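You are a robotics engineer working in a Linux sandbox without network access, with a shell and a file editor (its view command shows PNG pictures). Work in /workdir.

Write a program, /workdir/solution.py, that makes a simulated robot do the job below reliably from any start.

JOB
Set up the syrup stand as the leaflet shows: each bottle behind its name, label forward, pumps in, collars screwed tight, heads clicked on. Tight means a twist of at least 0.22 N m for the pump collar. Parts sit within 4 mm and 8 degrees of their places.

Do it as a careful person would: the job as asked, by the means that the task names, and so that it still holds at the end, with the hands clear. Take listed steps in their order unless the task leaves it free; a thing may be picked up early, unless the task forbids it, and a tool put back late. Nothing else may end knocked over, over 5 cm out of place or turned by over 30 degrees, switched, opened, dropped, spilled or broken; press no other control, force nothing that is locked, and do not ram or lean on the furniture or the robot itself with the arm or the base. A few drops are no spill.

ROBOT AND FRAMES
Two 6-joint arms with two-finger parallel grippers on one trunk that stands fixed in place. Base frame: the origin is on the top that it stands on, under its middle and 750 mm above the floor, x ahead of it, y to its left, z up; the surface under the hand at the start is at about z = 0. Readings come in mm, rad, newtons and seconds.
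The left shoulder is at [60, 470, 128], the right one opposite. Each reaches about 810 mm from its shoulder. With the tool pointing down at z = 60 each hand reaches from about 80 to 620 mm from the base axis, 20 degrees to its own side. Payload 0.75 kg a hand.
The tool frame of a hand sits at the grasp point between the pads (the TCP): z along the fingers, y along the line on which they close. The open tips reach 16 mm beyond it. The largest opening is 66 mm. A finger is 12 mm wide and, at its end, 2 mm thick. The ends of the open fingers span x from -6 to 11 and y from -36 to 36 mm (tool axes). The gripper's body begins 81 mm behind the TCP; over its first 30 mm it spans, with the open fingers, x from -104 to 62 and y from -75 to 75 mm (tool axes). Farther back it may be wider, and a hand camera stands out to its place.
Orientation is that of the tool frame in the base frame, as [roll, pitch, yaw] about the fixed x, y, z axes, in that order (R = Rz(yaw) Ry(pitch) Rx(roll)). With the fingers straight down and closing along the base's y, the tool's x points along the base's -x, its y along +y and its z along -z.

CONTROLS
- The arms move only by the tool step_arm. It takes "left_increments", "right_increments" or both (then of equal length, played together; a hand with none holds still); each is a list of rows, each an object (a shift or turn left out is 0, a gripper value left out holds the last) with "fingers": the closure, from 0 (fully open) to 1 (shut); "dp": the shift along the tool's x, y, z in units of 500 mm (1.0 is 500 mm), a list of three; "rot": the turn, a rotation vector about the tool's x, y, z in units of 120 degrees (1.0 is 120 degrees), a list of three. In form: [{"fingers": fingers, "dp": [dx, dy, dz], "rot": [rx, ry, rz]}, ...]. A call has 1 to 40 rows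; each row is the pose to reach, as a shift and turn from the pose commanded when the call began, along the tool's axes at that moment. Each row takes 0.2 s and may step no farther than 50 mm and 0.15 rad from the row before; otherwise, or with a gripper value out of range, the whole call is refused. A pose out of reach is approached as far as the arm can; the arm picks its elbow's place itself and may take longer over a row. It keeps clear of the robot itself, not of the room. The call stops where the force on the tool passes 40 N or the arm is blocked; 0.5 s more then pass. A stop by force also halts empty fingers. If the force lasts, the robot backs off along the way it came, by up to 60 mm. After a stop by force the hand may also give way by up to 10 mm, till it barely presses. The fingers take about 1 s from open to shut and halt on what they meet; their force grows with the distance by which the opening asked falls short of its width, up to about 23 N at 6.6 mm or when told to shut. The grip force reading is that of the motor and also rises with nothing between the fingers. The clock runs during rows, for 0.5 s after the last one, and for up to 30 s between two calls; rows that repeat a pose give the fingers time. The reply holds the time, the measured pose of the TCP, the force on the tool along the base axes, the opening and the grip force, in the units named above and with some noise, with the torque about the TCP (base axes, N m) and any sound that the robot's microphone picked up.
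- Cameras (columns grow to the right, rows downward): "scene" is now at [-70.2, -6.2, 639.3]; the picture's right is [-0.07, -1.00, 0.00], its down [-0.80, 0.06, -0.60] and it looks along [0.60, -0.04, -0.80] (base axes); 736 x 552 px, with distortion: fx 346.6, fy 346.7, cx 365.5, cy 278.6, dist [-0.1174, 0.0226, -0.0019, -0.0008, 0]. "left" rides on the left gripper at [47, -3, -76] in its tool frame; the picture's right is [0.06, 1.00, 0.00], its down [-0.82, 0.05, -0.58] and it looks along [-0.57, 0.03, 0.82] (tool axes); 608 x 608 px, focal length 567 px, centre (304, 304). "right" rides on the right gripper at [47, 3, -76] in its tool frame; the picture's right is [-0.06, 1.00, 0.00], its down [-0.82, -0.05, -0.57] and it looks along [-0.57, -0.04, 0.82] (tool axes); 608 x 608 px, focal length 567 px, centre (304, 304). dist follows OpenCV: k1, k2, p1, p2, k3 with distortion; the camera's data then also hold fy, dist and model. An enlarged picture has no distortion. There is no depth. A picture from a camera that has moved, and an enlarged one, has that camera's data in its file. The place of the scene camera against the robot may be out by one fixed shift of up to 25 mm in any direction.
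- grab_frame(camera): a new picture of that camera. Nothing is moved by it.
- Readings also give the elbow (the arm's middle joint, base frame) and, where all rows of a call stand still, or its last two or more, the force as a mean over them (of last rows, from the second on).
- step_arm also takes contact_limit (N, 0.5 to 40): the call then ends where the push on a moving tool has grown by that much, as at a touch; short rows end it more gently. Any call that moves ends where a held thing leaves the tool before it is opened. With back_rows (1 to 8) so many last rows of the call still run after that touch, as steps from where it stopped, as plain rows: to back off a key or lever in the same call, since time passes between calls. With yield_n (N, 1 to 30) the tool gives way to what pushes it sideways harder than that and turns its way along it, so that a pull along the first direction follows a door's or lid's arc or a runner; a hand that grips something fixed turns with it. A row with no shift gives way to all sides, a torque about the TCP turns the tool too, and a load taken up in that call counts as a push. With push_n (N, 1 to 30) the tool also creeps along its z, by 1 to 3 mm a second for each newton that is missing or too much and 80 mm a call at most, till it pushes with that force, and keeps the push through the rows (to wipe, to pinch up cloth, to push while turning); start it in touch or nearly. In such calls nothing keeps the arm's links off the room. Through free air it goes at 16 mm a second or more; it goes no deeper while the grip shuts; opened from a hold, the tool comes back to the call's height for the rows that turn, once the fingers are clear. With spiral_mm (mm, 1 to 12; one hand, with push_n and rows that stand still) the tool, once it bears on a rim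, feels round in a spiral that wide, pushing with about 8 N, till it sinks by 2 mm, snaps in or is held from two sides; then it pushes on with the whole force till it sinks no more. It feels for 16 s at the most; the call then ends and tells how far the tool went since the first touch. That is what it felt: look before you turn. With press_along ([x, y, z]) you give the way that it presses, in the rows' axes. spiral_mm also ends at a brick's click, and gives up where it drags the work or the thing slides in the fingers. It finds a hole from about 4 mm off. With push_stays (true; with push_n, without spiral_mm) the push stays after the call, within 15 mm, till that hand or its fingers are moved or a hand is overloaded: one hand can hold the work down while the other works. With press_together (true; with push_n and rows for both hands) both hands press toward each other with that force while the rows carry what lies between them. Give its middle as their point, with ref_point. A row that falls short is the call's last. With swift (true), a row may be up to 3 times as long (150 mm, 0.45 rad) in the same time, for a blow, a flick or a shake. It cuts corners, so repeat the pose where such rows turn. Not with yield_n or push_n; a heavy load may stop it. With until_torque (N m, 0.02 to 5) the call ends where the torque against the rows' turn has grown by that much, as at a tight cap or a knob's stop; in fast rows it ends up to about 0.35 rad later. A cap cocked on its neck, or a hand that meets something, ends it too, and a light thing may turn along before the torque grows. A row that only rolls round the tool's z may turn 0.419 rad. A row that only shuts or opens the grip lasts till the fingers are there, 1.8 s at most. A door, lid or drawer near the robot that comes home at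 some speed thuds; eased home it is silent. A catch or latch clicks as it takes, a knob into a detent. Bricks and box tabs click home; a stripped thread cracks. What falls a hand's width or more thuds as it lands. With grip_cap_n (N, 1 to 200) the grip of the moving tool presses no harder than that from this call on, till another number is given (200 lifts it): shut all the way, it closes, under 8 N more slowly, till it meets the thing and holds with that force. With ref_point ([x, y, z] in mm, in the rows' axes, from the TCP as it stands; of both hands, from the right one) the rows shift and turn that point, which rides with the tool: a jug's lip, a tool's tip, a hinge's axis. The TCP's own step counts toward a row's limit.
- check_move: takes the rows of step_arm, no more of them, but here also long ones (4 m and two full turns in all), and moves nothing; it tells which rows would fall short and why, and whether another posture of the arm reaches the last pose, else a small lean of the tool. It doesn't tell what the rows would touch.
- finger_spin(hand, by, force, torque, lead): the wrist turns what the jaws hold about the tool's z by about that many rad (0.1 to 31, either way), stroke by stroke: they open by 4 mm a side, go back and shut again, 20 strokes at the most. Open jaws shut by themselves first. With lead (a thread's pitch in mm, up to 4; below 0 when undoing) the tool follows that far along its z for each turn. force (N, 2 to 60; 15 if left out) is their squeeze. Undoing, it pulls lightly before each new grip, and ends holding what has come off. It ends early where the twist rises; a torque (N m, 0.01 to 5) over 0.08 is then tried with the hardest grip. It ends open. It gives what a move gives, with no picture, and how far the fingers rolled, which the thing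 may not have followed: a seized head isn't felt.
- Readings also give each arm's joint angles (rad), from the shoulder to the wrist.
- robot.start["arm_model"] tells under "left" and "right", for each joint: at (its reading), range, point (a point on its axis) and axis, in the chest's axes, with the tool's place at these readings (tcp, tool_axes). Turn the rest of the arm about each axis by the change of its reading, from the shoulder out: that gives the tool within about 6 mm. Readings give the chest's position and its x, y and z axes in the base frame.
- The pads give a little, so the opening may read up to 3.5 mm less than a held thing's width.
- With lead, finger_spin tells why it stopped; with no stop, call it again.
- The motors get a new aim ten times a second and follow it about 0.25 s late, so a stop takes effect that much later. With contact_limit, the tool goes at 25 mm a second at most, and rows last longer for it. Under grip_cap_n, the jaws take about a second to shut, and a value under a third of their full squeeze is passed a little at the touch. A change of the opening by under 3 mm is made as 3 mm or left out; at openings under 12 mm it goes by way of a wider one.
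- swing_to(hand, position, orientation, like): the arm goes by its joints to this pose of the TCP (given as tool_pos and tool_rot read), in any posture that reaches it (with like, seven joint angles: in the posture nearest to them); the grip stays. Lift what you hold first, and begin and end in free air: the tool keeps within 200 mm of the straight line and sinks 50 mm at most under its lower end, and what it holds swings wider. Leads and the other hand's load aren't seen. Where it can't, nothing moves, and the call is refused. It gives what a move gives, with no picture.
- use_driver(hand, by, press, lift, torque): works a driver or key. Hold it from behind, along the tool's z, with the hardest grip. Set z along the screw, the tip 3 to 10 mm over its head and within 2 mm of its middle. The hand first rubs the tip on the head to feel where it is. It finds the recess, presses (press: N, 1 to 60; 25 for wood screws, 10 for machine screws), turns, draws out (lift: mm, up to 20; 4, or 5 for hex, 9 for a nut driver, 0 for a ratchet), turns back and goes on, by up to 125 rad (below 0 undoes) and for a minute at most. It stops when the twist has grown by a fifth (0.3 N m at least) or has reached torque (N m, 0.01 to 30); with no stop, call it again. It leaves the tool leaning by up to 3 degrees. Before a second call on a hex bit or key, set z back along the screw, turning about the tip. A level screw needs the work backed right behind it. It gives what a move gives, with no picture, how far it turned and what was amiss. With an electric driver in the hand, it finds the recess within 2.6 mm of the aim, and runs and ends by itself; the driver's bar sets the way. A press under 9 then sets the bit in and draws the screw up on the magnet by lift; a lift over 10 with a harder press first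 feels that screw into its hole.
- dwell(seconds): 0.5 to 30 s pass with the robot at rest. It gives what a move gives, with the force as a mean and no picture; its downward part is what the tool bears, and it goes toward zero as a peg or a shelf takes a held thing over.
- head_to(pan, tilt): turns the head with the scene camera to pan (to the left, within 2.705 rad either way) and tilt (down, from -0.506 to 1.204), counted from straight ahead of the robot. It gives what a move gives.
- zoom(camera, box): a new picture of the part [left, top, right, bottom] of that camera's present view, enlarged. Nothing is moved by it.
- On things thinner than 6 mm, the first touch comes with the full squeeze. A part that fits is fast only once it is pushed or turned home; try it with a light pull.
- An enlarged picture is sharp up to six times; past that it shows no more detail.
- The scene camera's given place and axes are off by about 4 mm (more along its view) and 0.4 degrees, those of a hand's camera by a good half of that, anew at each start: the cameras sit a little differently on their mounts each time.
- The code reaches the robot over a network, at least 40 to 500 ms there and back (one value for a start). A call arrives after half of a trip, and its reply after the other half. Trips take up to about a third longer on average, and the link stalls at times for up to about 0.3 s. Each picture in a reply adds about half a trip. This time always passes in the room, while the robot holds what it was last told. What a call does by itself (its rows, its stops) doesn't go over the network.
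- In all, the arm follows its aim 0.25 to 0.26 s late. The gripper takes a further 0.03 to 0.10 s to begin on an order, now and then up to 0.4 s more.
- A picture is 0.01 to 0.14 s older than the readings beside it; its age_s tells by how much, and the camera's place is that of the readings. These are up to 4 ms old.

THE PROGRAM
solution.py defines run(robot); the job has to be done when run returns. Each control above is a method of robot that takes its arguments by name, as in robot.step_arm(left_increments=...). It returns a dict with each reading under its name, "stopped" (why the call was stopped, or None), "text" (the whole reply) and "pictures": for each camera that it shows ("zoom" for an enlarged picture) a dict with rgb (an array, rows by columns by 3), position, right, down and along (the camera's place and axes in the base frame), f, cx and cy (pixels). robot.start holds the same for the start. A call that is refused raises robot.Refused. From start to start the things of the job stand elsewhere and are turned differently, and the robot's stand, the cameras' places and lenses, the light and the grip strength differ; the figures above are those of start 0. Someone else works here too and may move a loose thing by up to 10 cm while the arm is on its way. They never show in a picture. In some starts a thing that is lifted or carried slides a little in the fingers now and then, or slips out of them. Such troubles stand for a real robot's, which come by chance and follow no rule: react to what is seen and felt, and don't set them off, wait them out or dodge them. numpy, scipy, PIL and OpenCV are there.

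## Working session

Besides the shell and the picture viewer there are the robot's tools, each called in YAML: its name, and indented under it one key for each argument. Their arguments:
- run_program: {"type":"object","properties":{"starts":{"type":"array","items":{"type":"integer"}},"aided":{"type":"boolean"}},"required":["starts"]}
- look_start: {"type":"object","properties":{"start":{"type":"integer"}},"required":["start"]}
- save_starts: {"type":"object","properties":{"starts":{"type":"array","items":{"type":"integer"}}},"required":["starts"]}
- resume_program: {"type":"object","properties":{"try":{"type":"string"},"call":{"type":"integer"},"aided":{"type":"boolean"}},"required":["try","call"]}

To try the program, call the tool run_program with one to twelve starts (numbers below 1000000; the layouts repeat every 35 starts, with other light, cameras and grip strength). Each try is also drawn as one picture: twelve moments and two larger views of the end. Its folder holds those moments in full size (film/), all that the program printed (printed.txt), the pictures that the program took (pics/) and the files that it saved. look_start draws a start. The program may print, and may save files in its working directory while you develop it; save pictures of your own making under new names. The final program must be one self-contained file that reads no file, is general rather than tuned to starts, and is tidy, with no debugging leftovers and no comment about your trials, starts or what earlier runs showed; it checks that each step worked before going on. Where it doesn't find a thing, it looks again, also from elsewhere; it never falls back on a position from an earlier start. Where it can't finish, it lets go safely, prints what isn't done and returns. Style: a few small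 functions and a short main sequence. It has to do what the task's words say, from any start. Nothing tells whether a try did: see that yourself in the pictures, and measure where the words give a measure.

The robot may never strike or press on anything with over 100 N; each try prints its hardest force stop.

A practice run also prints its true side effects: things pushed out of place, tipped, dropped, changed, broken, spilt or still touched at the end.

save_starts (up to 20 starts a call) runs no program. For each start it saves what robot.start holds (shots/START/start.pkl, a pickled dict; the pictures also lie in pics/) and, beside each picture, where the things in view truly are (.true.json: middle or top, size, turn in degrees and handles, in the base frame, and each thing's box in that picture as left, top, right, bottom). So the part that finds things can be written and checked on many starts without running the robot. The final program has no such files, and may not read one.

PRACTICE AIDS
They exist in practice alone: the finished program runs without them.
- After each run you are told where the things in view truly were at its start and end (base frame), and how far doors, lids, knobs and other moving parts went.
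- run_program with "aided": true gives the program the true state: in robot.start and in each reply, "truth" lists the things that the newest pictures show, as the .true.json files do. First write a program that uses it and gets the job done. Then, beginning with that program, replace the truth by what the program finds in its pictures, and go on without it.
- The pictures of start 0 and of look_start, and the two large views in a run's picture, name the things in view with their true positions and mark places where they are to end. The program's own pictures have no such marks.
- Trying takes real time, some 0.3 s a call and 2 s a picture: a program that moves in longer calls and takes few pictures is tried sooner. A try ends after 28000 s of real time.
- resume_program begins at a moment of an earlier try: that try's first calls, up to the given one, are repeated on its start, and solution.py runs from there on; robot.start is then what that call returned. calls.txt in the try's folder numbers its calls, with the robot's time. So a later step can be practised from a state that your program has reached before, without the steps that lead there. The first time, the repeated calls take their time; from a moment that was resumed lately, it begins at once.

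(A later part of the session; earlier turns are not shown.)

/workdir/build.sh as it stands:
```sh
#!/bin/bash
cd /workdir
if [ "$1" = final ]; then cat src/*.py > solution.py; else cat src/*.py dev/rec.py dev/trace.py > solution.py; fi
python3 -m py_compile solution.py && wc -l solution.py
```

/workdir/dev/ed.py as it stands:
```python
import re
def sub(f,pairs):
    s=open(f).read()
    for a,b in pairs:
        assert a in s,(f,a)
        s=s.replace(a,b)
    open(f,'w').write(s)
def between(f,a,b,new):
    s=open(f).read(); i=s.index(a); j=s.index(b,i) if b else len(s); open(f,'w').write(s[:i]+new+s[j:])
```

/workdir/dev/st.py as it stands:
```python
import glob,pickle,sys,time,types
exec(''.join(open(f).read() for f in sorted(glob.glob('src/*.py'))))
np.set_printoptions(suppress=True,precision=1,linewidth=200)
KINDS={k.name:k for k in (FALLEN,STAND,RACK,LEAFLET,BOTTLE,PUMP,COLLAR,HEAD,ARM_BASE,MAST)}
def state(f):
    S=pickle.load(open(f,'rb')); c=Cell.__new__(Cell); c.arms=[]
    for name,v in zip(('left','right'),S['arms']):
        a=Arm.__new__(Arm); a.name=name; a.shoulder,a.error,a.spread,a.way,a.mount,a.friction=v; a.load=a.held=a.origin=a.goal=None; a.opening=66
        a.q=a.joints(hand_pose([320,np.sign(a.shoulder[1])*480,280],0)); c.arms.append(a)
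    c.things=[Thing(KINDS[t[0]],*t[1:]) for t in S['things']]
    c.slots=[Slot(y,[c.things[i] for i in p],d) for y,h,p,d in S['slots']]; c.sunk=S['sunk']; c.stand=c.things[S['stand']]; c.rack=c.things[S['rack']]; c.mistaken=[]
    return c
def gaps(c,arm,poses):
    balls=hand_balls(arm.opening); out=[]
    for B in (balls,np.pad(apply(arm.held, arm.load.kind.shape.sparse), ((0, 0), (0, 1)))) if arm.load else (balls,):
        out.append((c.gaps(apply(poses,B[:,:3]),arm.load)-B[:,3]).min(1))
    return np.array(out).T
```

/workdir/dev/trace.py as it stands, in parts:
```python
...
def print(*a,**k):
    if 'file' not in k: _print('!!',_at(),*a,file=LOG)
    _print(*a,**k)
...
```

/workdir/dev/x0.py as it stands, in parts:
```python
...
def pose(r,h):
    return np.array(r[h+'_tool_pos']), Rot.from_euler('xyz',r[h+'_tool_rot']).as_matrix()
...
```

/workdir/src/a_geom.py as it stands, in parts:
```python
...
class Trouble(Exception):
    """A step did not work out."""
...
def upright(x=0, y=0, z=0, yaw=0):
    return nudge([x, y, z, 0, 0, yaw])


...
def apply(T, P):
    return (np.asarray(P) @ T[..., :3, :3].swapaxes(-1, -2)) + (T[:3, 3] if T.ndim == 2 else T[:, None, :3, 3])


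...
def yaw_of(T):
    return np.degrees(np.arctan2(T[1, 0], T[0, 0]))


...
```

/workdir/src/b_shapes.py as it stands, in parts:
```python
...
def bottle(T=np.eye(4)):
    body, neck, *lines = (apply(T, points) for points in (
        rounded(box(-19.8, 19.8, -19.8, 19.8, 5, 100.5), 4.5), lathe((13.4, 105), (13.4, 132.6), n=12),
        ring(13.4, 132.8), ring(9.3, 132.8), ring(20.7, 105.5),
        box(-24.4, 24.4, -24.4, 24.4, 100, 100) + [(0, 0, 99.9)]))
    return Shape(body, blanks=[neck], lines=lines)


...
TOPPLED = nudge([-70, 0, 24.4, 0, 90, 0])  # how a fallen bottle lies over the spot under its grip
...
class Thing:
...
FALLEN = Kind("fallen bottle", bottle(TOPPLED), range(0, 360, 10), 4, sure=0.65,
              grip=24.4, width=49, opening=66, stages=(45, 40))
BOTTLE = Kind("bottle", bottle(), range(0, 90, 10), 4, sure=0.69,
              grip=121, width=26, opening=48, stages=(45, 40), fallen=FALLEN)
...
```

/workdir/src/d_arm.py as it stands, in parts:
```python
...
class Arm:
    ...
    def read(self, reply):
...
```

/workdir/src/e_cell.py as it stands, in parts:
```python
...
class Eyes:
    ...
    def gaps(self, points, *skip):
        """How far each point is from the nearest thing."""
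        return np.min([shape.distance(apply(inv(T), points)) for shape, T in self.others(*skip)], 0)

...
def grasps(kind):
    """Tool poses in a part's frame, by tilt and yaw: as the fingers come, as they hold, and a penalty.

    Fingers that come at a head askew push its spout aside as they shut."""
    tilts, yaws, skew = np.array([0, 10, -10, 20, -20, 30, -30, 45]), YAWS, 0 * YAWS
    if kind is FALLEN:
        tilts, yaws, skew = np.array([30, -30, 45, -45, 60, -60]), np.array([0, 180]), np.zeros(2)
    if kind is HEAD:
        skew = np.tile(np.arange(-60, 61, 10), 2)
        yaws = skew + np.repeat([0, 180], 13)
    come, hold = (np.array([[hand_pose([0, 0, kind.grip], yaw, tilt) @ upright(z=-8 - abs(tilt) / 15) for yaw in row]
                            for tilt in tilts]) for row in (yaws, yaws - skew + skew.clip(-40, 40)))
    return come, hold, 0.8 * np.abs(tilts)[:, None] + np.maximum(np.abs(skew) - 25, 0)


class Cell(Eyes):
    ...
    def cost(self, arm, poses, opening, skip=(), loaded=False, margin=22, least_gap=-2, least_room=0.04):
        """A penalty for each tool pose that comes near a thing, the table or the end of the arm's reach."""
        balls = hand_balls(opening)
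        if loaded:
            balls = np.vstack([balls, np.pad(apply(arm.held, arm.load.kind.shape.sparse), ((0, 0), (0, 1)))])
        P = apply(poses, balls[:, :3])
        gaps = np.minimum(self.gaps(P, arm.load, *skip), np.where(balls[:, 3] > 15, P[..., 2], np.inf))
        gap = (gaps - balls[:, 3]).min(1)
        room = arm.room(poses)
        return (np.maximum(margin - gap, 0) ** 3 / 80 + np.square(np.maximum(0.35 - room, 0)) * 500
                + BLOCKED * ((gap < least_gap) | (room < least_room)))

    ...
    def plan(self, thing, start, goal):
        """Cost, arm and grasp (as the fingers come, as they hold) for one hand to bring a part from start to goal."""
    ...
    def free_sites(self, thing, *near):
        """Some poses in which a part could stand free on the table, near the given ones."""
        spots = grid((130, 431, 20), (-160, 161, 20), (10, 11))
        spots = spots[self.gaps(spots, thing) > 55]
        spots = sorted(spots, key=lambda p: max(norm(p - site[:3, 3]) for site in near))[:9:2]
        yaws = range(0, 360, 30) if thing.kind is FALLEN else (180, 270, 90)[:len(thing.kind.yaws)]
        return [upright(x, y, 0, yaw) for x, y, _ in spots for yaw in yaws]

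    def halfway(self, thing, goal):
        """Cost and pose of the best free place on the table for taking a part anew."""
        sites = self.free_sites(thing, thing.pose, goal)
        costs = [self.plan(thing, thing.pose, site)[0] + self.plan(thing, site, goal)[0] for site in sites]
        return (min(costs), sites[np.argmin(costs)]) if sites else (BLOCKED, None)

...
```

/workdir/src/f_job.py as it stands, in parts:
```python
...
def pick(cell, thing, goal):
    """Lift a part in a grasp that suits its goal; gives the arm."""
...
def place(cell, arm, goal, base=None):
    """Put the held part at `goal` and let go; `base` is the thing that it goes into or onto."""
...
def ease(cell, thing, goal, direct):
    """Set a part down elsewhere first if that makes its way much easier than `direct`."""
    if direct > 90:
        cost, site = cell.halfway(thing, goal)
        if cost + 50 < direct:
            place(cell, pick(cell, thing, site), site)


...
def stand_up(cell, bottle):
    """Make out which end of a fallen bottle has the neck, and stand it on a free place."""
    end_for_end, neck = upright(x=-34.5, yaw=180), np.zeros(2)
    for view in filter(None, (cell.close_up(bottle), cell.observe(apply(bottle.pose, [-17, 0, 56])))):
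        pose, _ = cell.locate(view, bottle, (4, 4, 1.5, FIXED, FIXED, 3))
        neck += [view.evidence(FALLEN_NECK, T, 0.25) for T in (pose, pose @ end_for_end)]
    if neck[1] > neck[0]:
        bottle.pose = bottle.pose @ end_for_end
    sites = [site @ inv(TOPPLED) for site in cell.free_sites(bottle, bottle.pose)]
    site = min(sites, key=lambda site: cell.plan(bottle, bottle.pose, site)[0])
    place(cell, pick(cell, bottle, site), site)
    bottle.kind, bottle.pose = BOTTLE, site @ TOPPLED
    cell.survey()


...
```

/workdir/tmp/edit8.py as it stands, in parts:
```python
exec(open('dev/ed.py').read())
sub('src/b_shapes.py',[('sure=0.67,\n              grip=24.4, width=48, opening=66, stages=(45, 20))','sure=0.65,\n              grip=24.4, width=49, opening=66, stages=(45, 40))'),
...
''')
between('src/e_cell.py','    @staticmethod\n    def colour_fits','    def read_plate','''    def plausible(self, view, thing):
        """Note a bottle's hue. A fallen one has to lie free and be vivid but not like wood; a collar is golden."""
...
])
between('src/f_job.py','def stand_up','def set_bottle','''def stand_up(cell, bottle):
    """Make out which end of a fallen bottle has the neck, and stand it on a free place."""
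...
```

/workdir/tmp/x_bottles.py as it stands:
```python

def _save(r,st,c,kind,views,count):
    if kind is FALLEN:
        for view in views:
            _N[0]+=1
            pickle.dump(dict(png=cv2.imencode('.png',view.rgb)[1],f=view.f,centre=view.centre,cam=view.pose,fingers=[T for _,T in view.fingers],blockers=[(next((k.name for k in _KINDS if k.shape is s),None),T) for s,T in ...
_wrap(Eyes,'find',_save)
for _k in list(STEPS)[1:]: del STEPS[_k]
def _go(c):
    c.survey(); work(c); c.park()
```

```bash
cd /workdir && cat > tmp/e1.py <<'EOF'
exec(open('dev/ed.py').read())
sub('src/e_cell.py',[
("np.array([30, -30, 45, -45, 60, -60]), np.array([0, 180]), np.zeros(2)","np.arange(-60, 61, 15), np.array([0, 180]), np.zeros(2)"),
('''        """A penalty for each tool pose that comes near a thing, the table or the end of the arm's reach."""''',
 '''        """A penalty for each tool pose that comes near a thing, the table or the end of the arm's reach, or lies flat."""'''),
("BLOCKED * ((gap < least_gap) | (room < least_room)))","BLOCKED * ((gap < least_gap) | (room < least_room) | (poses[:, 2, 2] > -0.35)))"),
("        return [upright(x, y, 0, yaw) for x, y, _ in spots for yaw in yaws]\n",
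 "        sites = [upright(x, y, 0, yaw) for x, y, _ in spots for yaw in yaws]\n        return [site for site in sites if self.gaps(apply(site, thing.kind.shape.sparse), thing).min() > 8]\n"),
])
sub('src/f_job.py',[
('''    site = min(sites, key=lambda site: cell.plan(bottle, bottle.pose, site)[0])
    place(cell, pick(cell, bottle, site), site)
''','''    if not sites:
        raise Trouble("there is no room to stand a bottle up")
    site = min(sites, key=lambda site: cell.plan(bottle, bottle.pose, site)[0])
    ease(cell, bottle, site, cell.plan(bottle, bottle.pose, site)[0])
    place(cell, pick(cell, bottle, site), site)
'''),
])
EOF
python3 tmp/e1.py; awk 'length>120{print FILENAME": "$0}' src/*.py
cat > tmp/reach2.py <<'EOF'
exec(open('dev/st.py').read())
c=state('runs/036_start201/state0115.pkl'); c.things=[t for t in c.things if not (t.kind is BOTTLE and t.pose[2,3]<5)]
b=Thing(FALLEN,upright()); c.things.append(b)
for p,yaws in (((283,205),(118,90)),((150,150),(0,90,120)),((380,60),(0,180,270))):
  for yaw in yaws:
    b.pose=upright(*p,0,yaw); t=time.time()
    sites=[s@inv(TOPPLED) for s in c.free_sites(b,b.pose)]
    site=min(sites,key=lambda s:c.plan(b,b.pose,s)[0]); d=c.plan(b,b.pose,site)[0]; t1=time.time()-t
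    cost,h=c.halfway(b,site) if d>90 else (0,None)
    print(p,yaw,len(sites),round(d),(site@TOPPLED)[:3,3],round(cost),None if h is None else (h[:3,3],round(yaw_of(h))),round(t1,1),round(time.time()-t,1))
EOF
python3 tmp/reach2.py
```

```text
src/e_cell.py:         """A penalty for each tool pose that comes near a thing, the table or the end of the arm's reach, or lies flat."""
(283, 205) 118 60 10048 [270. 140.   0.] 78 (array([250., 160.,   0.]), -150) 3.8 11.1
(283, 205) 90 60 28 [330. 160.   0.] 0 None 3.4 3.4
(150, 150) 0 60 31 [130. 140.   0.] 0 None 3.5 3.5
(150, 150) 90 60 10025 [130. 140.   0.] 26 (array([150., 140.,   0.]), 60) 3.6 11.2
(150, 150) 120 60 88 [150. 120.   0.] 0 None 3.9 3.9
(380, 60) 0 38 10179 [330. 120.   0.] 58 (array([350., 140.,   0.]), 90) 2.5 9.2
(380, 60) 180 38 25 [370.  80.   0.] 0 None 2.5 2.5
(380, 60) 270 38 40 [330. 120.   0.] 0 None 2.6 2.6
```

```bash
cd /workdir && python3 - <<'EOF'
exec(open('dev/ed.py').read())
sub('src/e_cell.py',[('''A penalty for each tool pose that comes near a thing, the table or the end of the arm's reach, or lies flat.''','''A penalty for each tool pose that lies flat or nears a thing, the table or the end of the arm's reach.''')])
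EOF
awk 'length>120{print FILENAME": "$0}' src/*.py; python3 dev/resume.py runs/036_start201 115 tmp/x_bottles.py; ls runs | tail -5
```

```text
038_start215
038_start217
038_start219
038_start221
039_start201
```

resume_program:
  try: "runs/036_start201"
  call: 115
  aided: true

```text
start 201: the program ran to its end; ended at 574 s after 206 calls; force stops 0; side effects: none; picture: runs/040_start201/film.png
truly, at the start (base frame, mm): vanilla syrup middle [208.0, 188.0, 66.0], turned -172.0 degrees; dip pump middle [383.0, -255.0, 82.0], turned -90.0 degrees; cherry syrup middle [315.0, 155.0, 66.0], turned 130.0 degrees; dip pump middle [383.0, -310.0, 82.0], turned -90.0 degrees; mint syrup middle [119.0, 77.0, 66.0], turned -59.0 degrees; dip pump middle [383.0, -365.0, 82.0], turned -90.0 degrees; pump collar middle [152.0, -207.0, 10.0], turned -68.0 degrees; pump head middle [169.0, -292.0, 10.0], turned 3.0 degrees; pump collar middle [240.0, -291.0, 10.0], turned -70.0 degrees; pump head middle [242.0, -402.0, 10.0], turned -18.0 degrees; pump collar middle [327.0, -292.0, 10.0], turned -93.0 degrees; pump head middle [303.0, -369.0, 10.0], turned -21.0 degrees; mill case middle [313.0, 610.0, 53.0], turned -90.0 degrees; thumb nut middle [263.0, 470.0, 9.0], turned -90.0 degrees; domed thumb nut middle [333.0, 470.0, 10.0], turned -90.0 degrees; thumb nut middle [198.0, 470.0, 9.0], turned -90.0 degrees
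truly, at the end (base frame, mm): vanilla syrup middle [264.0, 4.0, 76.0], turned -90.0 degrees; dip pump middle [383.0, -255.0, 82.0], turned -90.0 degrees; cherry syrup middle [264.0, -81.0, 76.0], turned -90.0 degrees; dip pump middle [383.0, -310.0, 82.0], turned -90.0 degrees; mint syrup middle [263.0, -164.0, 76.0], turned -91.0 degrees; dip pump middle [383.0, -365.0, 82.0], turned -90.0 degrees; pump collar middle [152.0, -207.0, 10.0], turned -68.0 degrees; pump head middle [169.0, -292.0, 10.0], turned 3.0 degrees; pump collar middle [240.0, -291.0, 10.0], turned -70.0 degrees; pump head middle [242.0, -402.0, 10.0], turned -18.0 degrees; pump collar middle [327.0, -292.0, 10.0], turned -93.0 degrees; pump head middle [303.0, -369.0, 10.0], turned -21.0 degrees; mill case middle [313.0, 610.0, 53.0], turned -90.0 degrees; domed thumb nut middle [333.0, 470.0, 10.0], turned -90.0 degrees; thumb nut middle [263.0, 470.0, 9.0], turned -90.0 degrees; crank middle [391.0, 401.0, 19.0], turned -93.0 degrees
Trying again: a fallen bottle is out of reach.
```

View /workdir/runs/040_start201/film.png

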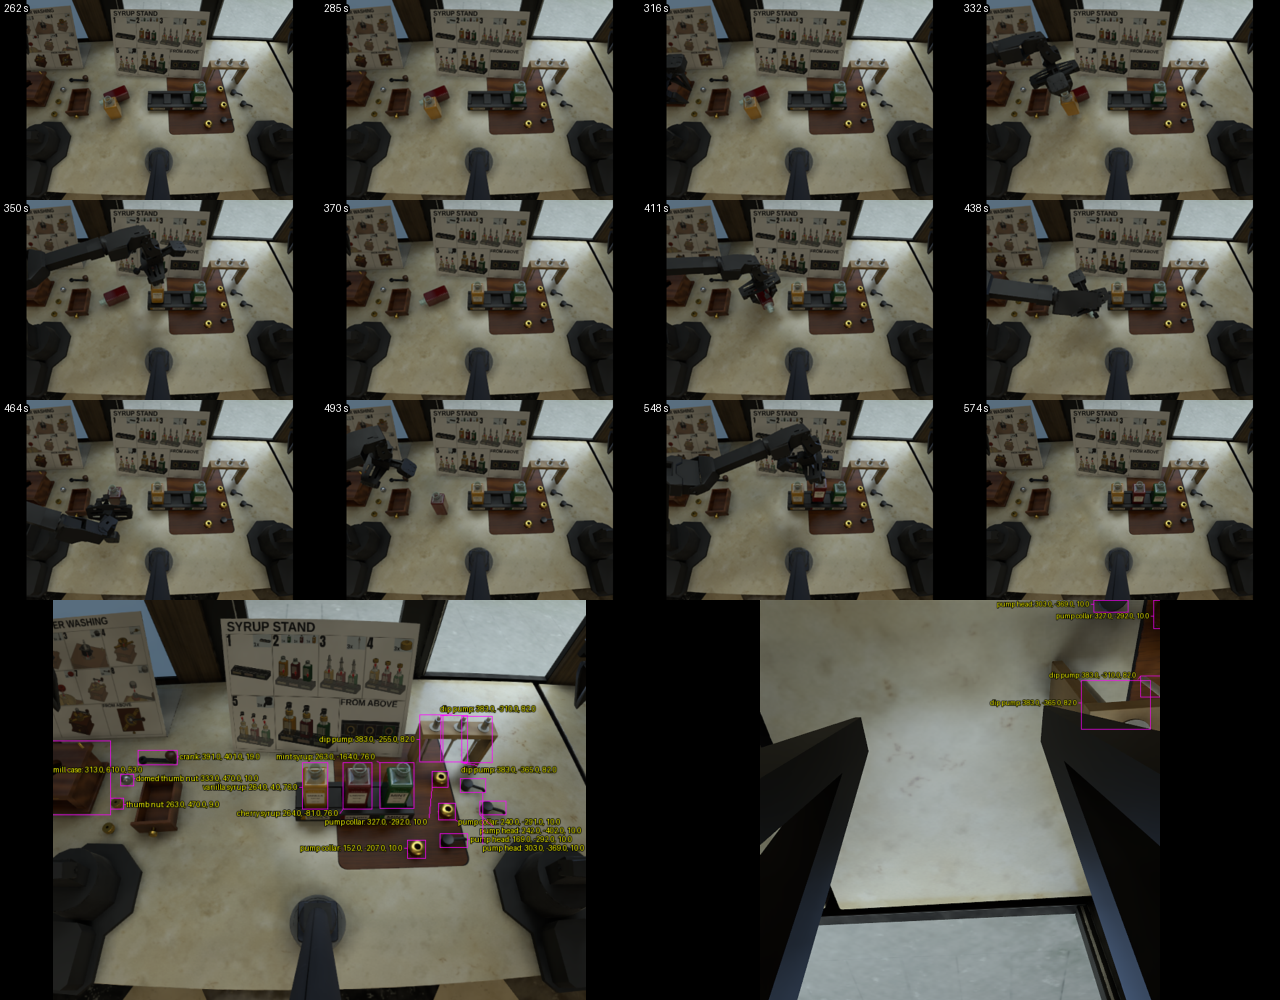

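```bash
cd /workdir && cut -c1-190 runs/040_start201/log.txt | head -90
```

```text
    #117 t263 track S o001_stand (273.0 -80.2 -0.0 yaw 0 lean 0.0) moved [ 0.  0. -0.] [-0.  0.  0.] sup 0.92 
    #118 t263 track S o002_rack (395.1 -310.5 -0.8 yaw 0 lean 0.0) moved [-0.2  0.2  0. ] [-0.   0.   0.3] sup 0.81 
#120 t263 FOUND bottle []
#120 t263 FOUND fallen bottle [('(300.0 174.3 -0.2 yaw -62 lean 0.0)', 0.71, 359)]
== #120 t263 bottle in 0
   plate 0 3.75
   plate 85 36.67
   #123 t288 travel left (210.7 276.0 215.0 yaw -50 tilt 0)
    #124 t288 stand_up S o005_fallen bottle (300.7 174.3 -0.8 yaw -62 lean 0.0) moved [ 0.7 -0.1 -0.7] [ 0.  -0.  -0.2] sup 0.66 ERR [ 11.8 -23.   -1.4] yaw -179 TILT 90
    #124 t288 stand_up H o006_fallen bottle (299.0 174.3 0.8 yaw -62 lean 0.0) moved [-0.9 -0.1  1. ] [-0.   0.   0.2] sup 0.68 ERR [ 10.2 -23.    0.2] yaw -179 TILT 90
   halfway 20954.82 (310.0 160.0 0.0 yaw -60 lean 0.0)
   #124 t288 PICK fallen bottle (283.9 204.9 -0.2 yaw 118 lean 0.0) cost 10584
!! #124 t288 Trying again: a fallen bottle is out of reach.
    #128 t304 track S o007_stand (273.0 -80.2 -0.0 yaw 0 lean 0.0) moved [ 0.  0. -0.] [-0.  0.  0.] sup 0.93 
    #129 t304 track S o008_rack (395.1 -310.5 -0.8 yaw 0 lean 0.0) moved [-0.2  0.2  0. ] [-0.   0.   0.3] sup 0.81 
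== #131 t304 bottle in 85
   plate 0 3.75
   plate 85 36.67
    #133 t304 read_faces S o009_bottle (214.3 187.2 -0.5 yaw 12 lean 0.0) moved [-2.2  0.3 -0.3] [-0.  -0.   3.4] sup 0.69 ERR [-1.7 -0.6 -0.5] yaw -91 TILT 0
   faces {180: 0.0}
   #134 t313 travel left (180.5 365.7 215.0 yaw -81 tilt 15)
    #135 t313 read_faces H o010_bottle (213.2 188.6 -0.6 yaw 12 lean 0.0) moved [-3.2  1.6 -0.4] [ 0.  -0.   3.8] sup 0.82 ERR [-2.7  0.8 -0.6] yaw -91 TILT 0
   faces {180: 0.0, 90: 1.0}
   #135 t313 PICK bottle (216.5 187.0 -0.2 yaw 99 lean 0.0) cost 12
   #137 t321 travel left (225.0 190.7 173.7 yaw -156 tilt 10)
    #138 t321 sight H o011_bottle (214.0 187.8 0.1 yaw 103 lean 0.0) moved [-2.4  0.8  0.2] [0.  0.  4.2] sup 0.80 ERR [-1.9 -0.   0.1] yaw -0 TILT 0
     #142 t326 creep 3  off [ 0.1  0.2 -0.1] z/F 17.6/4 9.2/4 -0.1/3 lat 2.0 1.3 0.2
    #143 t326 sight H o012_bottle (214.3 187.8 -0.0 yaw 103 lean 0.0) moved [ 0.2 -0.  -0.1] [-0.   0.   0.3] sup 0.72 ERR [-1.7 -0.1 -0. ] yaw 0 TILT 0
     #145 t329 settle 2 [ 0.2  0.4 -0.8]
    #149 t332 gauge S o013_bottle (214.7 188.8 38.6 yaw 102 lean 0.9) moved [-1.4 -3.  -2.2] [-0.7  0.4 -1.3] sup 0.83 ERR [-2.  -0.9  0.6] yaw 0 TILT 1
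    #149 t332 gauge S o014_bottle (214.7 188.8 38.5 yaw 102 lean 0.9) moved [-1.3 -2.9 -2.3] [-0.7  0.4 -1.4] sup 0.83 ERR [-1.9 -0.8  0.5] yaw 0 TILT 1
    #149 t332 gauge H o015_bottle (213.4 189.6 37.7 yaw 103 lean 1.0) moved [-1.2  0.8 -0.9] [ 0.3 -0.4  0.8] sup 0.57 ERR [-2.7 -0.4 -0.3] yaw 1 TILT 1
    #149 t332 gauge H o016_bottle (214.2 189.4 38.0 yaw 103 lean 1.0) moved [-0.5  0.6 -0.6] [ 0.2 -0.2  0.9] sup 0.55 ERR [-2.2 -0.4 -0. ] yaw 1 TILT 1
   #149 t332 PICKED bottle left open 25.9 grip pt [-4.   0.5 11.7]
   #150 t338 travel left (270.4 10.5 186.7 yaw -74 tilt 10)
    #151 t338 track S o017_stand (273.1 -80.2 -0.0 yaw 0 lean 0.0) moved [ 0.1  0.  -0. ] [-0.  0. -0.] sup 0.88 ERR [ 0.1  0.  -0. ] yaw -180 TILT 0
    #153 t338 gauge S o018_bottle (267.6 3.3 54.8 yaw 179 lean 0.4) moved [-0.5 -1.   0.9] [ 0.7  0.5 -0.4] sup 0.78 ERR [-1.6  0.8  0.8] yaw 0 TILT 0
    #153 t338 gauge S o019_bottle (268.6 4.5 52.9 yaw 180 lean 0.1) moved [ 0.5  0.3 -1. ] [ 0.4  0.3 -0. ] sup 0.70 ERR [-0.4  1.7 -1.1] yaw 1 TILT 0
    #153 t338 gauge H o020_bottle (268.3 3.3 54.9 yaw 179 lean 0.5) moved [0.7 0.  0.1] [ 0.2 -0.1  0.2] sup 0.76 ERR [-0.7  1.   0.9] yaw 0 TILT 0
    #153 t338 gauge H o021_bottle (268.6 3.0 54.5 yaw -180 lean 0.5) moved [ 1.  -0.3 -0.3] [ 0.2 -0.2  1.1] sup 0.75 ERR [-0.4  0.7  0.5] yaw 1 TILT 0
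    #153 t338 take_aim H o022_stand (273.6 -80.3 0.7 yaw 0 lean 0.0) moved [ 0.6 -0.1  0.7] [-0.  -0.   0.1] sup 0.85 ERR [ 0.6 -0.1  0.7] yaw -180 TILT 0
    #157 t342 gauge S o023_bottle (271.4 7.1 48.6 yaw -180 lean 0.8) moved [-0.8  0.6  0.4] [-0.5  0.2 -0.3] sup 0.76 ERR [-1.7  0.4  0.6] yaw 0 TILT 1
    #157 t342 gauge S o024_bottle (270.3 6.2 50.5 yaw -180 lean 0.3) moved [-1.9 -0.3  2.3] [ 0.   0.3 -0.4] sup 0.85 ERR [-2.9  0.2  2.5] yaw 0 TILT 1
    #157 t342 gauge H o025_bottle (273.1 6.1 47.9 yaw -180 lean 0.3) moved [ 2.8 -0.2 -2.6] [0.1 0.  0. ] sup 0.78 ERR [-0.1  0.1 -0.1] yaw 0 TILT 1
    #157 t342 gauge H o026_bottle (272.4 6.5 48.2 yaw -179 lean 0.3) moved [ 2.1  0.3 -2.3] [-0.  -0.1  0.5] sup 0.75 ERR [-0.6  0.4  0.2] yaw 1 TILT 1
     #160 t346 settle 3 [ 0.2 -0.7  0.3]
     #173 t359 creep 13  off [ 0.6 -0.7  4. ] z/F 26.8/-1 23.2/-0 19.3/-2 16.0/-2 11.0/-1 6.0/-1 4.2/-1 4.0/11 4.0/1 lat 0.6 0.3 0.4 0.9 1.0
    #175 t359 gauge S o027_bottle (272.2 4.6 10.6 yaw -180 lean 0.5) moved [-1.9  1.   0.3] [-0.9 -0.4  0.1] sup 0.79 ERR [-1.5  0.3  0.6] yaw 0 TILT 0
    #175 t359 gauge S o028_bottle (271.6 3.3 11.4 yaw -180 lean 0.4) moved [-2.5 -0.4  1.1] [-0.1 -0.4  0. ] sup 0.77 ERR [-2.1 -0.2  1.4] yaw 0 TILT 0
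    #175 t359 gauge H o029_bottle (272.9 5.4 10.4 yaw -180 lean 0.5) moved [ 0.7  0.8 -0.2] [ 0.  -0.1  0.2] sup 0.69 ERR [-0.7  1.1  0.4] yaw 0 TILT 0
    #175 t359 gauge H o030_bottle (272.9 5.4 10.4 yaw -180 lean 0.5) moved [ 0.7  0.8 -0.2] [ 0.  -0.1  0.2] sup 0.67 ERR [-0.7  1.1  0.4] yaw 0 TILT 0
    #179 t364 sight H o031_bottle (274.5 3.9 10.4 yaw -179 lean 0.6) moved [ 1.4 -0.8 -0.3] [0.4 0.4 0.2] sup 0.79 ERR [0.1 0.6 0.4] yaw 1 TILT 0
    #181 t370 track S o032_stand (273.0 -80.2 -0.0 yaw 0 lean 0.0) moved [ 0. -0. -0.] [-0.  0. -0.] sup 0.93 
    #182 t370 track S o033_rack (395.1 -310.5 -0.8 yaw 0 lean 0.0) moved [-0.2  0.2  0. ] [-0.   0.   0.3] sup 0.81 
    #185 t370 read_faces S o034_bottle (271.5 4.2 11.3 yaw -179 lean 0.0) moved [-1.1 -0.6  1.3] [-0.  -0.   0.6] sup 0.71 ERR [-2.5  0.4  1.3] yaw 1 TILT 0
   faces {0: 1.0}
== #185 t370 bottle in 0
   plate 0 3.75
   #188 t377 travel left (210.4 276.4 215.0 yaw -50 tilt 0)
    #189 t377 stand_up S o035_fallen bottle (286.0 203.7 -1.7 yaw 117 lean 0.0) moved [ 2.1 -1.2 -1.5] [-0.  -0.  -0.3] sup 0.61 ERR [ 0.9 -0.7 -2.3] yaw 0 TILT 90
    #189 t377 stand_up H o036_fallen bottle (283.3 204.1 -0.0 yaw 118 lean 0.0) moved [-0.6 -0.7  0.2] [0. 0. 0.] sup 0.74 ERR [-1.9 -0.2 -0.6] yaw 1 TILT 90
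   halfway 47.02 (250.0 140.0 0.0 yaw -150 lean 0.0)
   #189 t377 PICK fallen bottle (283.9 204.9 -0.2 yaw 118 lean 0.0) cost 2
   #191 t394 travel left (283.9 204.9 77.2 yaw -62 tilt 0)
    #192 t394 sight H o037_fallen bottle (284.5 203.0 0.0 yaw 118 lean 0.0) moved [ 0.6 -1.9  0.2] [ 0.  -0.   0.5] sup 0.49 ERR [-0.6 -1.3 -0.6] yaw 1 TILT 90
     #196 t399 creep 3  off [-0.   0.3  0.1] z/F 16.1/3 9.7/4 0.1/5 lat 1.2 0.7 0.3
    #197 t399 sight H o038_fallen bottle (284.8 203.4 0.1 yaw 118 lean 0.0) moved [0.3 0.4 0.1] [ 0.   0.  -0.7] sup 0.62 ERR [-0.3 -1.  -0.5] yaw 1 TILT 90
     #197 t399 settle 0 [-0.2  0.4 -0.3]
    #201 t403 gauge S o039_fallen bottle (285.1 206.7 39.7 yaw 118 lean 2.0) moved [2.  0.6 0.4] [-0.1 -0.7  0.3] sup 0.53 ERR [ 0.5 -0.4 -2. ] yaw 1 TILT 89
    #201 t403 gauge S o040_fallen bottle (285.2 207.3 39.1 yaw 118 lean 2.6) moved [ 2.1  1.1 -0.2] [ 0.1 -1.2  0.7] sup 0.57 ERR [ 0.8  0.1 -2.7] yaw 1 TILT 89
    #201 t403 gauge H o041_fallen bottle (283.6 206.2 41.9 yaw 117 lean 1.7) moved [-1.4 -0.5  2.1] [-0.1  0.4 -1. ] sup 0.64 ERR [-1.2 -0.7  0.1] yaw -0 TILT 89
    #201 t403 gauge H o042_fallen bottle (283.6 206.3 41.9 yaw 117 lean 1.7) moved [-1.5 -0.4  2.2] [-0.1  0.3 -1. ] sup 0.58 ERR [-1.2 -0.7  0.2] yaw -0 TILT 89
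   #201 t403 PICKED fallen bottle left open 49.8 grip pt [-0.7  0.4  5.1]
   #202 t409 travel left (249.6 139.2 74.5 yaw 31 tilt 1)
    #204 t409 gauge S o043_fallen bottle (250.9 137.7 46.5 yaw -150 lean 2.0) moved [ 1.5 -0.7 -0.1] [ 0.5  1.3 -0.4] sup 0.71 ERR [0.6 0.9 1. ] yaw -0 TILT 91
    #204 t409 gauge S o044_fallen bottle (250.6 137.4 44.4 yaw -150 lean 1.0) moved [ 1.2 -1.  -2.2] [ 0.4 -1.  -0.5] sup 0.68 ERR [ 1.2  0.9 -1.3] yaw -0 TILT 91
    #204 t409 gauge H o045_fallen bottle (249.5 138.6 46.2 yaw -149 lean 1.2) moved [-1.4  0.9 -0.3] [-0.  -0.9  1.2] sup 0.60 ERR [-0.5  2.   0.7] yaw 1 TILT 91
    #204 t409 gauge H o046_fallen bottle (249.5 138.7 46.1 yaw -149 lean 1.3) moved [-1.4  1.  -0.4] [-0.  -0.8  1.2] sup 0.56 ERR [-0.5  2.   0.6] yaw 1 TILT 91
    #208 t412 gauge S o047_fallen bottle (252.0 137.9 40.2 yaw -151 lean 1.1) moved [ 1.7 -0.8 -0. ] [ 0.3  1.2 -1.4] sup 0.69 ERR [0.1 0.8 0.7] yaw -0 TILT 90
    #208 t412 gauge S o048_fallen bottle (252.2 137.9 40.3 yaw -151 lean 1.3) moved [ 1.9 -0.8  0.1] [ 0.3  1.4 -1.4] sup 0.69 ERR [0.2 0.8 0.8] yaw -0 TILT 90
    #208 t412 gauge H o049_fallen bottle (251.1 138.5 41.3 yaw -150 lean 0.5) moved [-0.9  0.7  1.1] [-0.  -0.6  1. ] sup 0.62 ERR [-0.6  1.6  1.7] yaw 1 TILT 90
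    #208 t412 gauge H o050_fallen bottle (252.2 141.5 37.1 yaw -151 lean 1.5) moved [ 0.2  3.6 -3.1] [0.  0.4 0.2] sup 0.50 ERR [ 0.1  4.3 -2.4] yaw -0 TILT 90
     #209 t414 settle 1 [-0.5  0.7 -0.4]
     #220 t426 creep 11  off [-0.5 -1.6  6.6] z/F 32.4/-0 27.4/-0 24.1/-0 19.4/-2 15.8/-2 12.7/4 10.6/5 6.4/11 6.6/-7 lat 0.8 0.3 1.1 2.0 1.7
    #222 t426 gauge S o051_fallen bottle (248.4 137.1 1.9 yaw -149 lean 1.5) moved [-1.4 -0.8 -0.6] [-1.2 -1.4  1.2] sup 0.66 ERR [-0.5  0.3  1.2] yaw -0 TILT 90
    #222 t426 gauge S o052_fallen bottle (249.4 137.7 2.9 yaw -149 lean 1.4) moved [-0.3 -0.2  0.4] [-1.1  1.   1. ] sup 0.65 ERR [-0.4  0.4  2.3] yaw -0 TILT 90
    #222 t426 gauge H o053_fallen bottle (248.3 138.3 2.0 yaw -149 lean 1.4) moved [-0.1  1.2  0.1] [ 0.1 -0.   0.3] sup 0.59 ERR [-0.6  1.6  1.3] yaw 0 TILT 90
    #222 t426 gauge H o054_fallen bottle (248.3 138.3 2.0 yaw -149 lean 1.4) moved [-0.1  1.2  0.1] [ 0.1 -0.   0.3] sup 0.60 ERR [-0.6  1.6  1.3] yaw 0 TILT 90
   #225 t431 PICK fallen bottle (250.0 140.0 0.0 yaw -150 lean 0.0) cost 54
   #227 t438 travel left (226.2 126.2 72.0 yaw 30 tilt 30)
```

```bash
cd /workdir && cp -r src old/src_040 && ./build.sh
```

```text
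1462 solution.py
```

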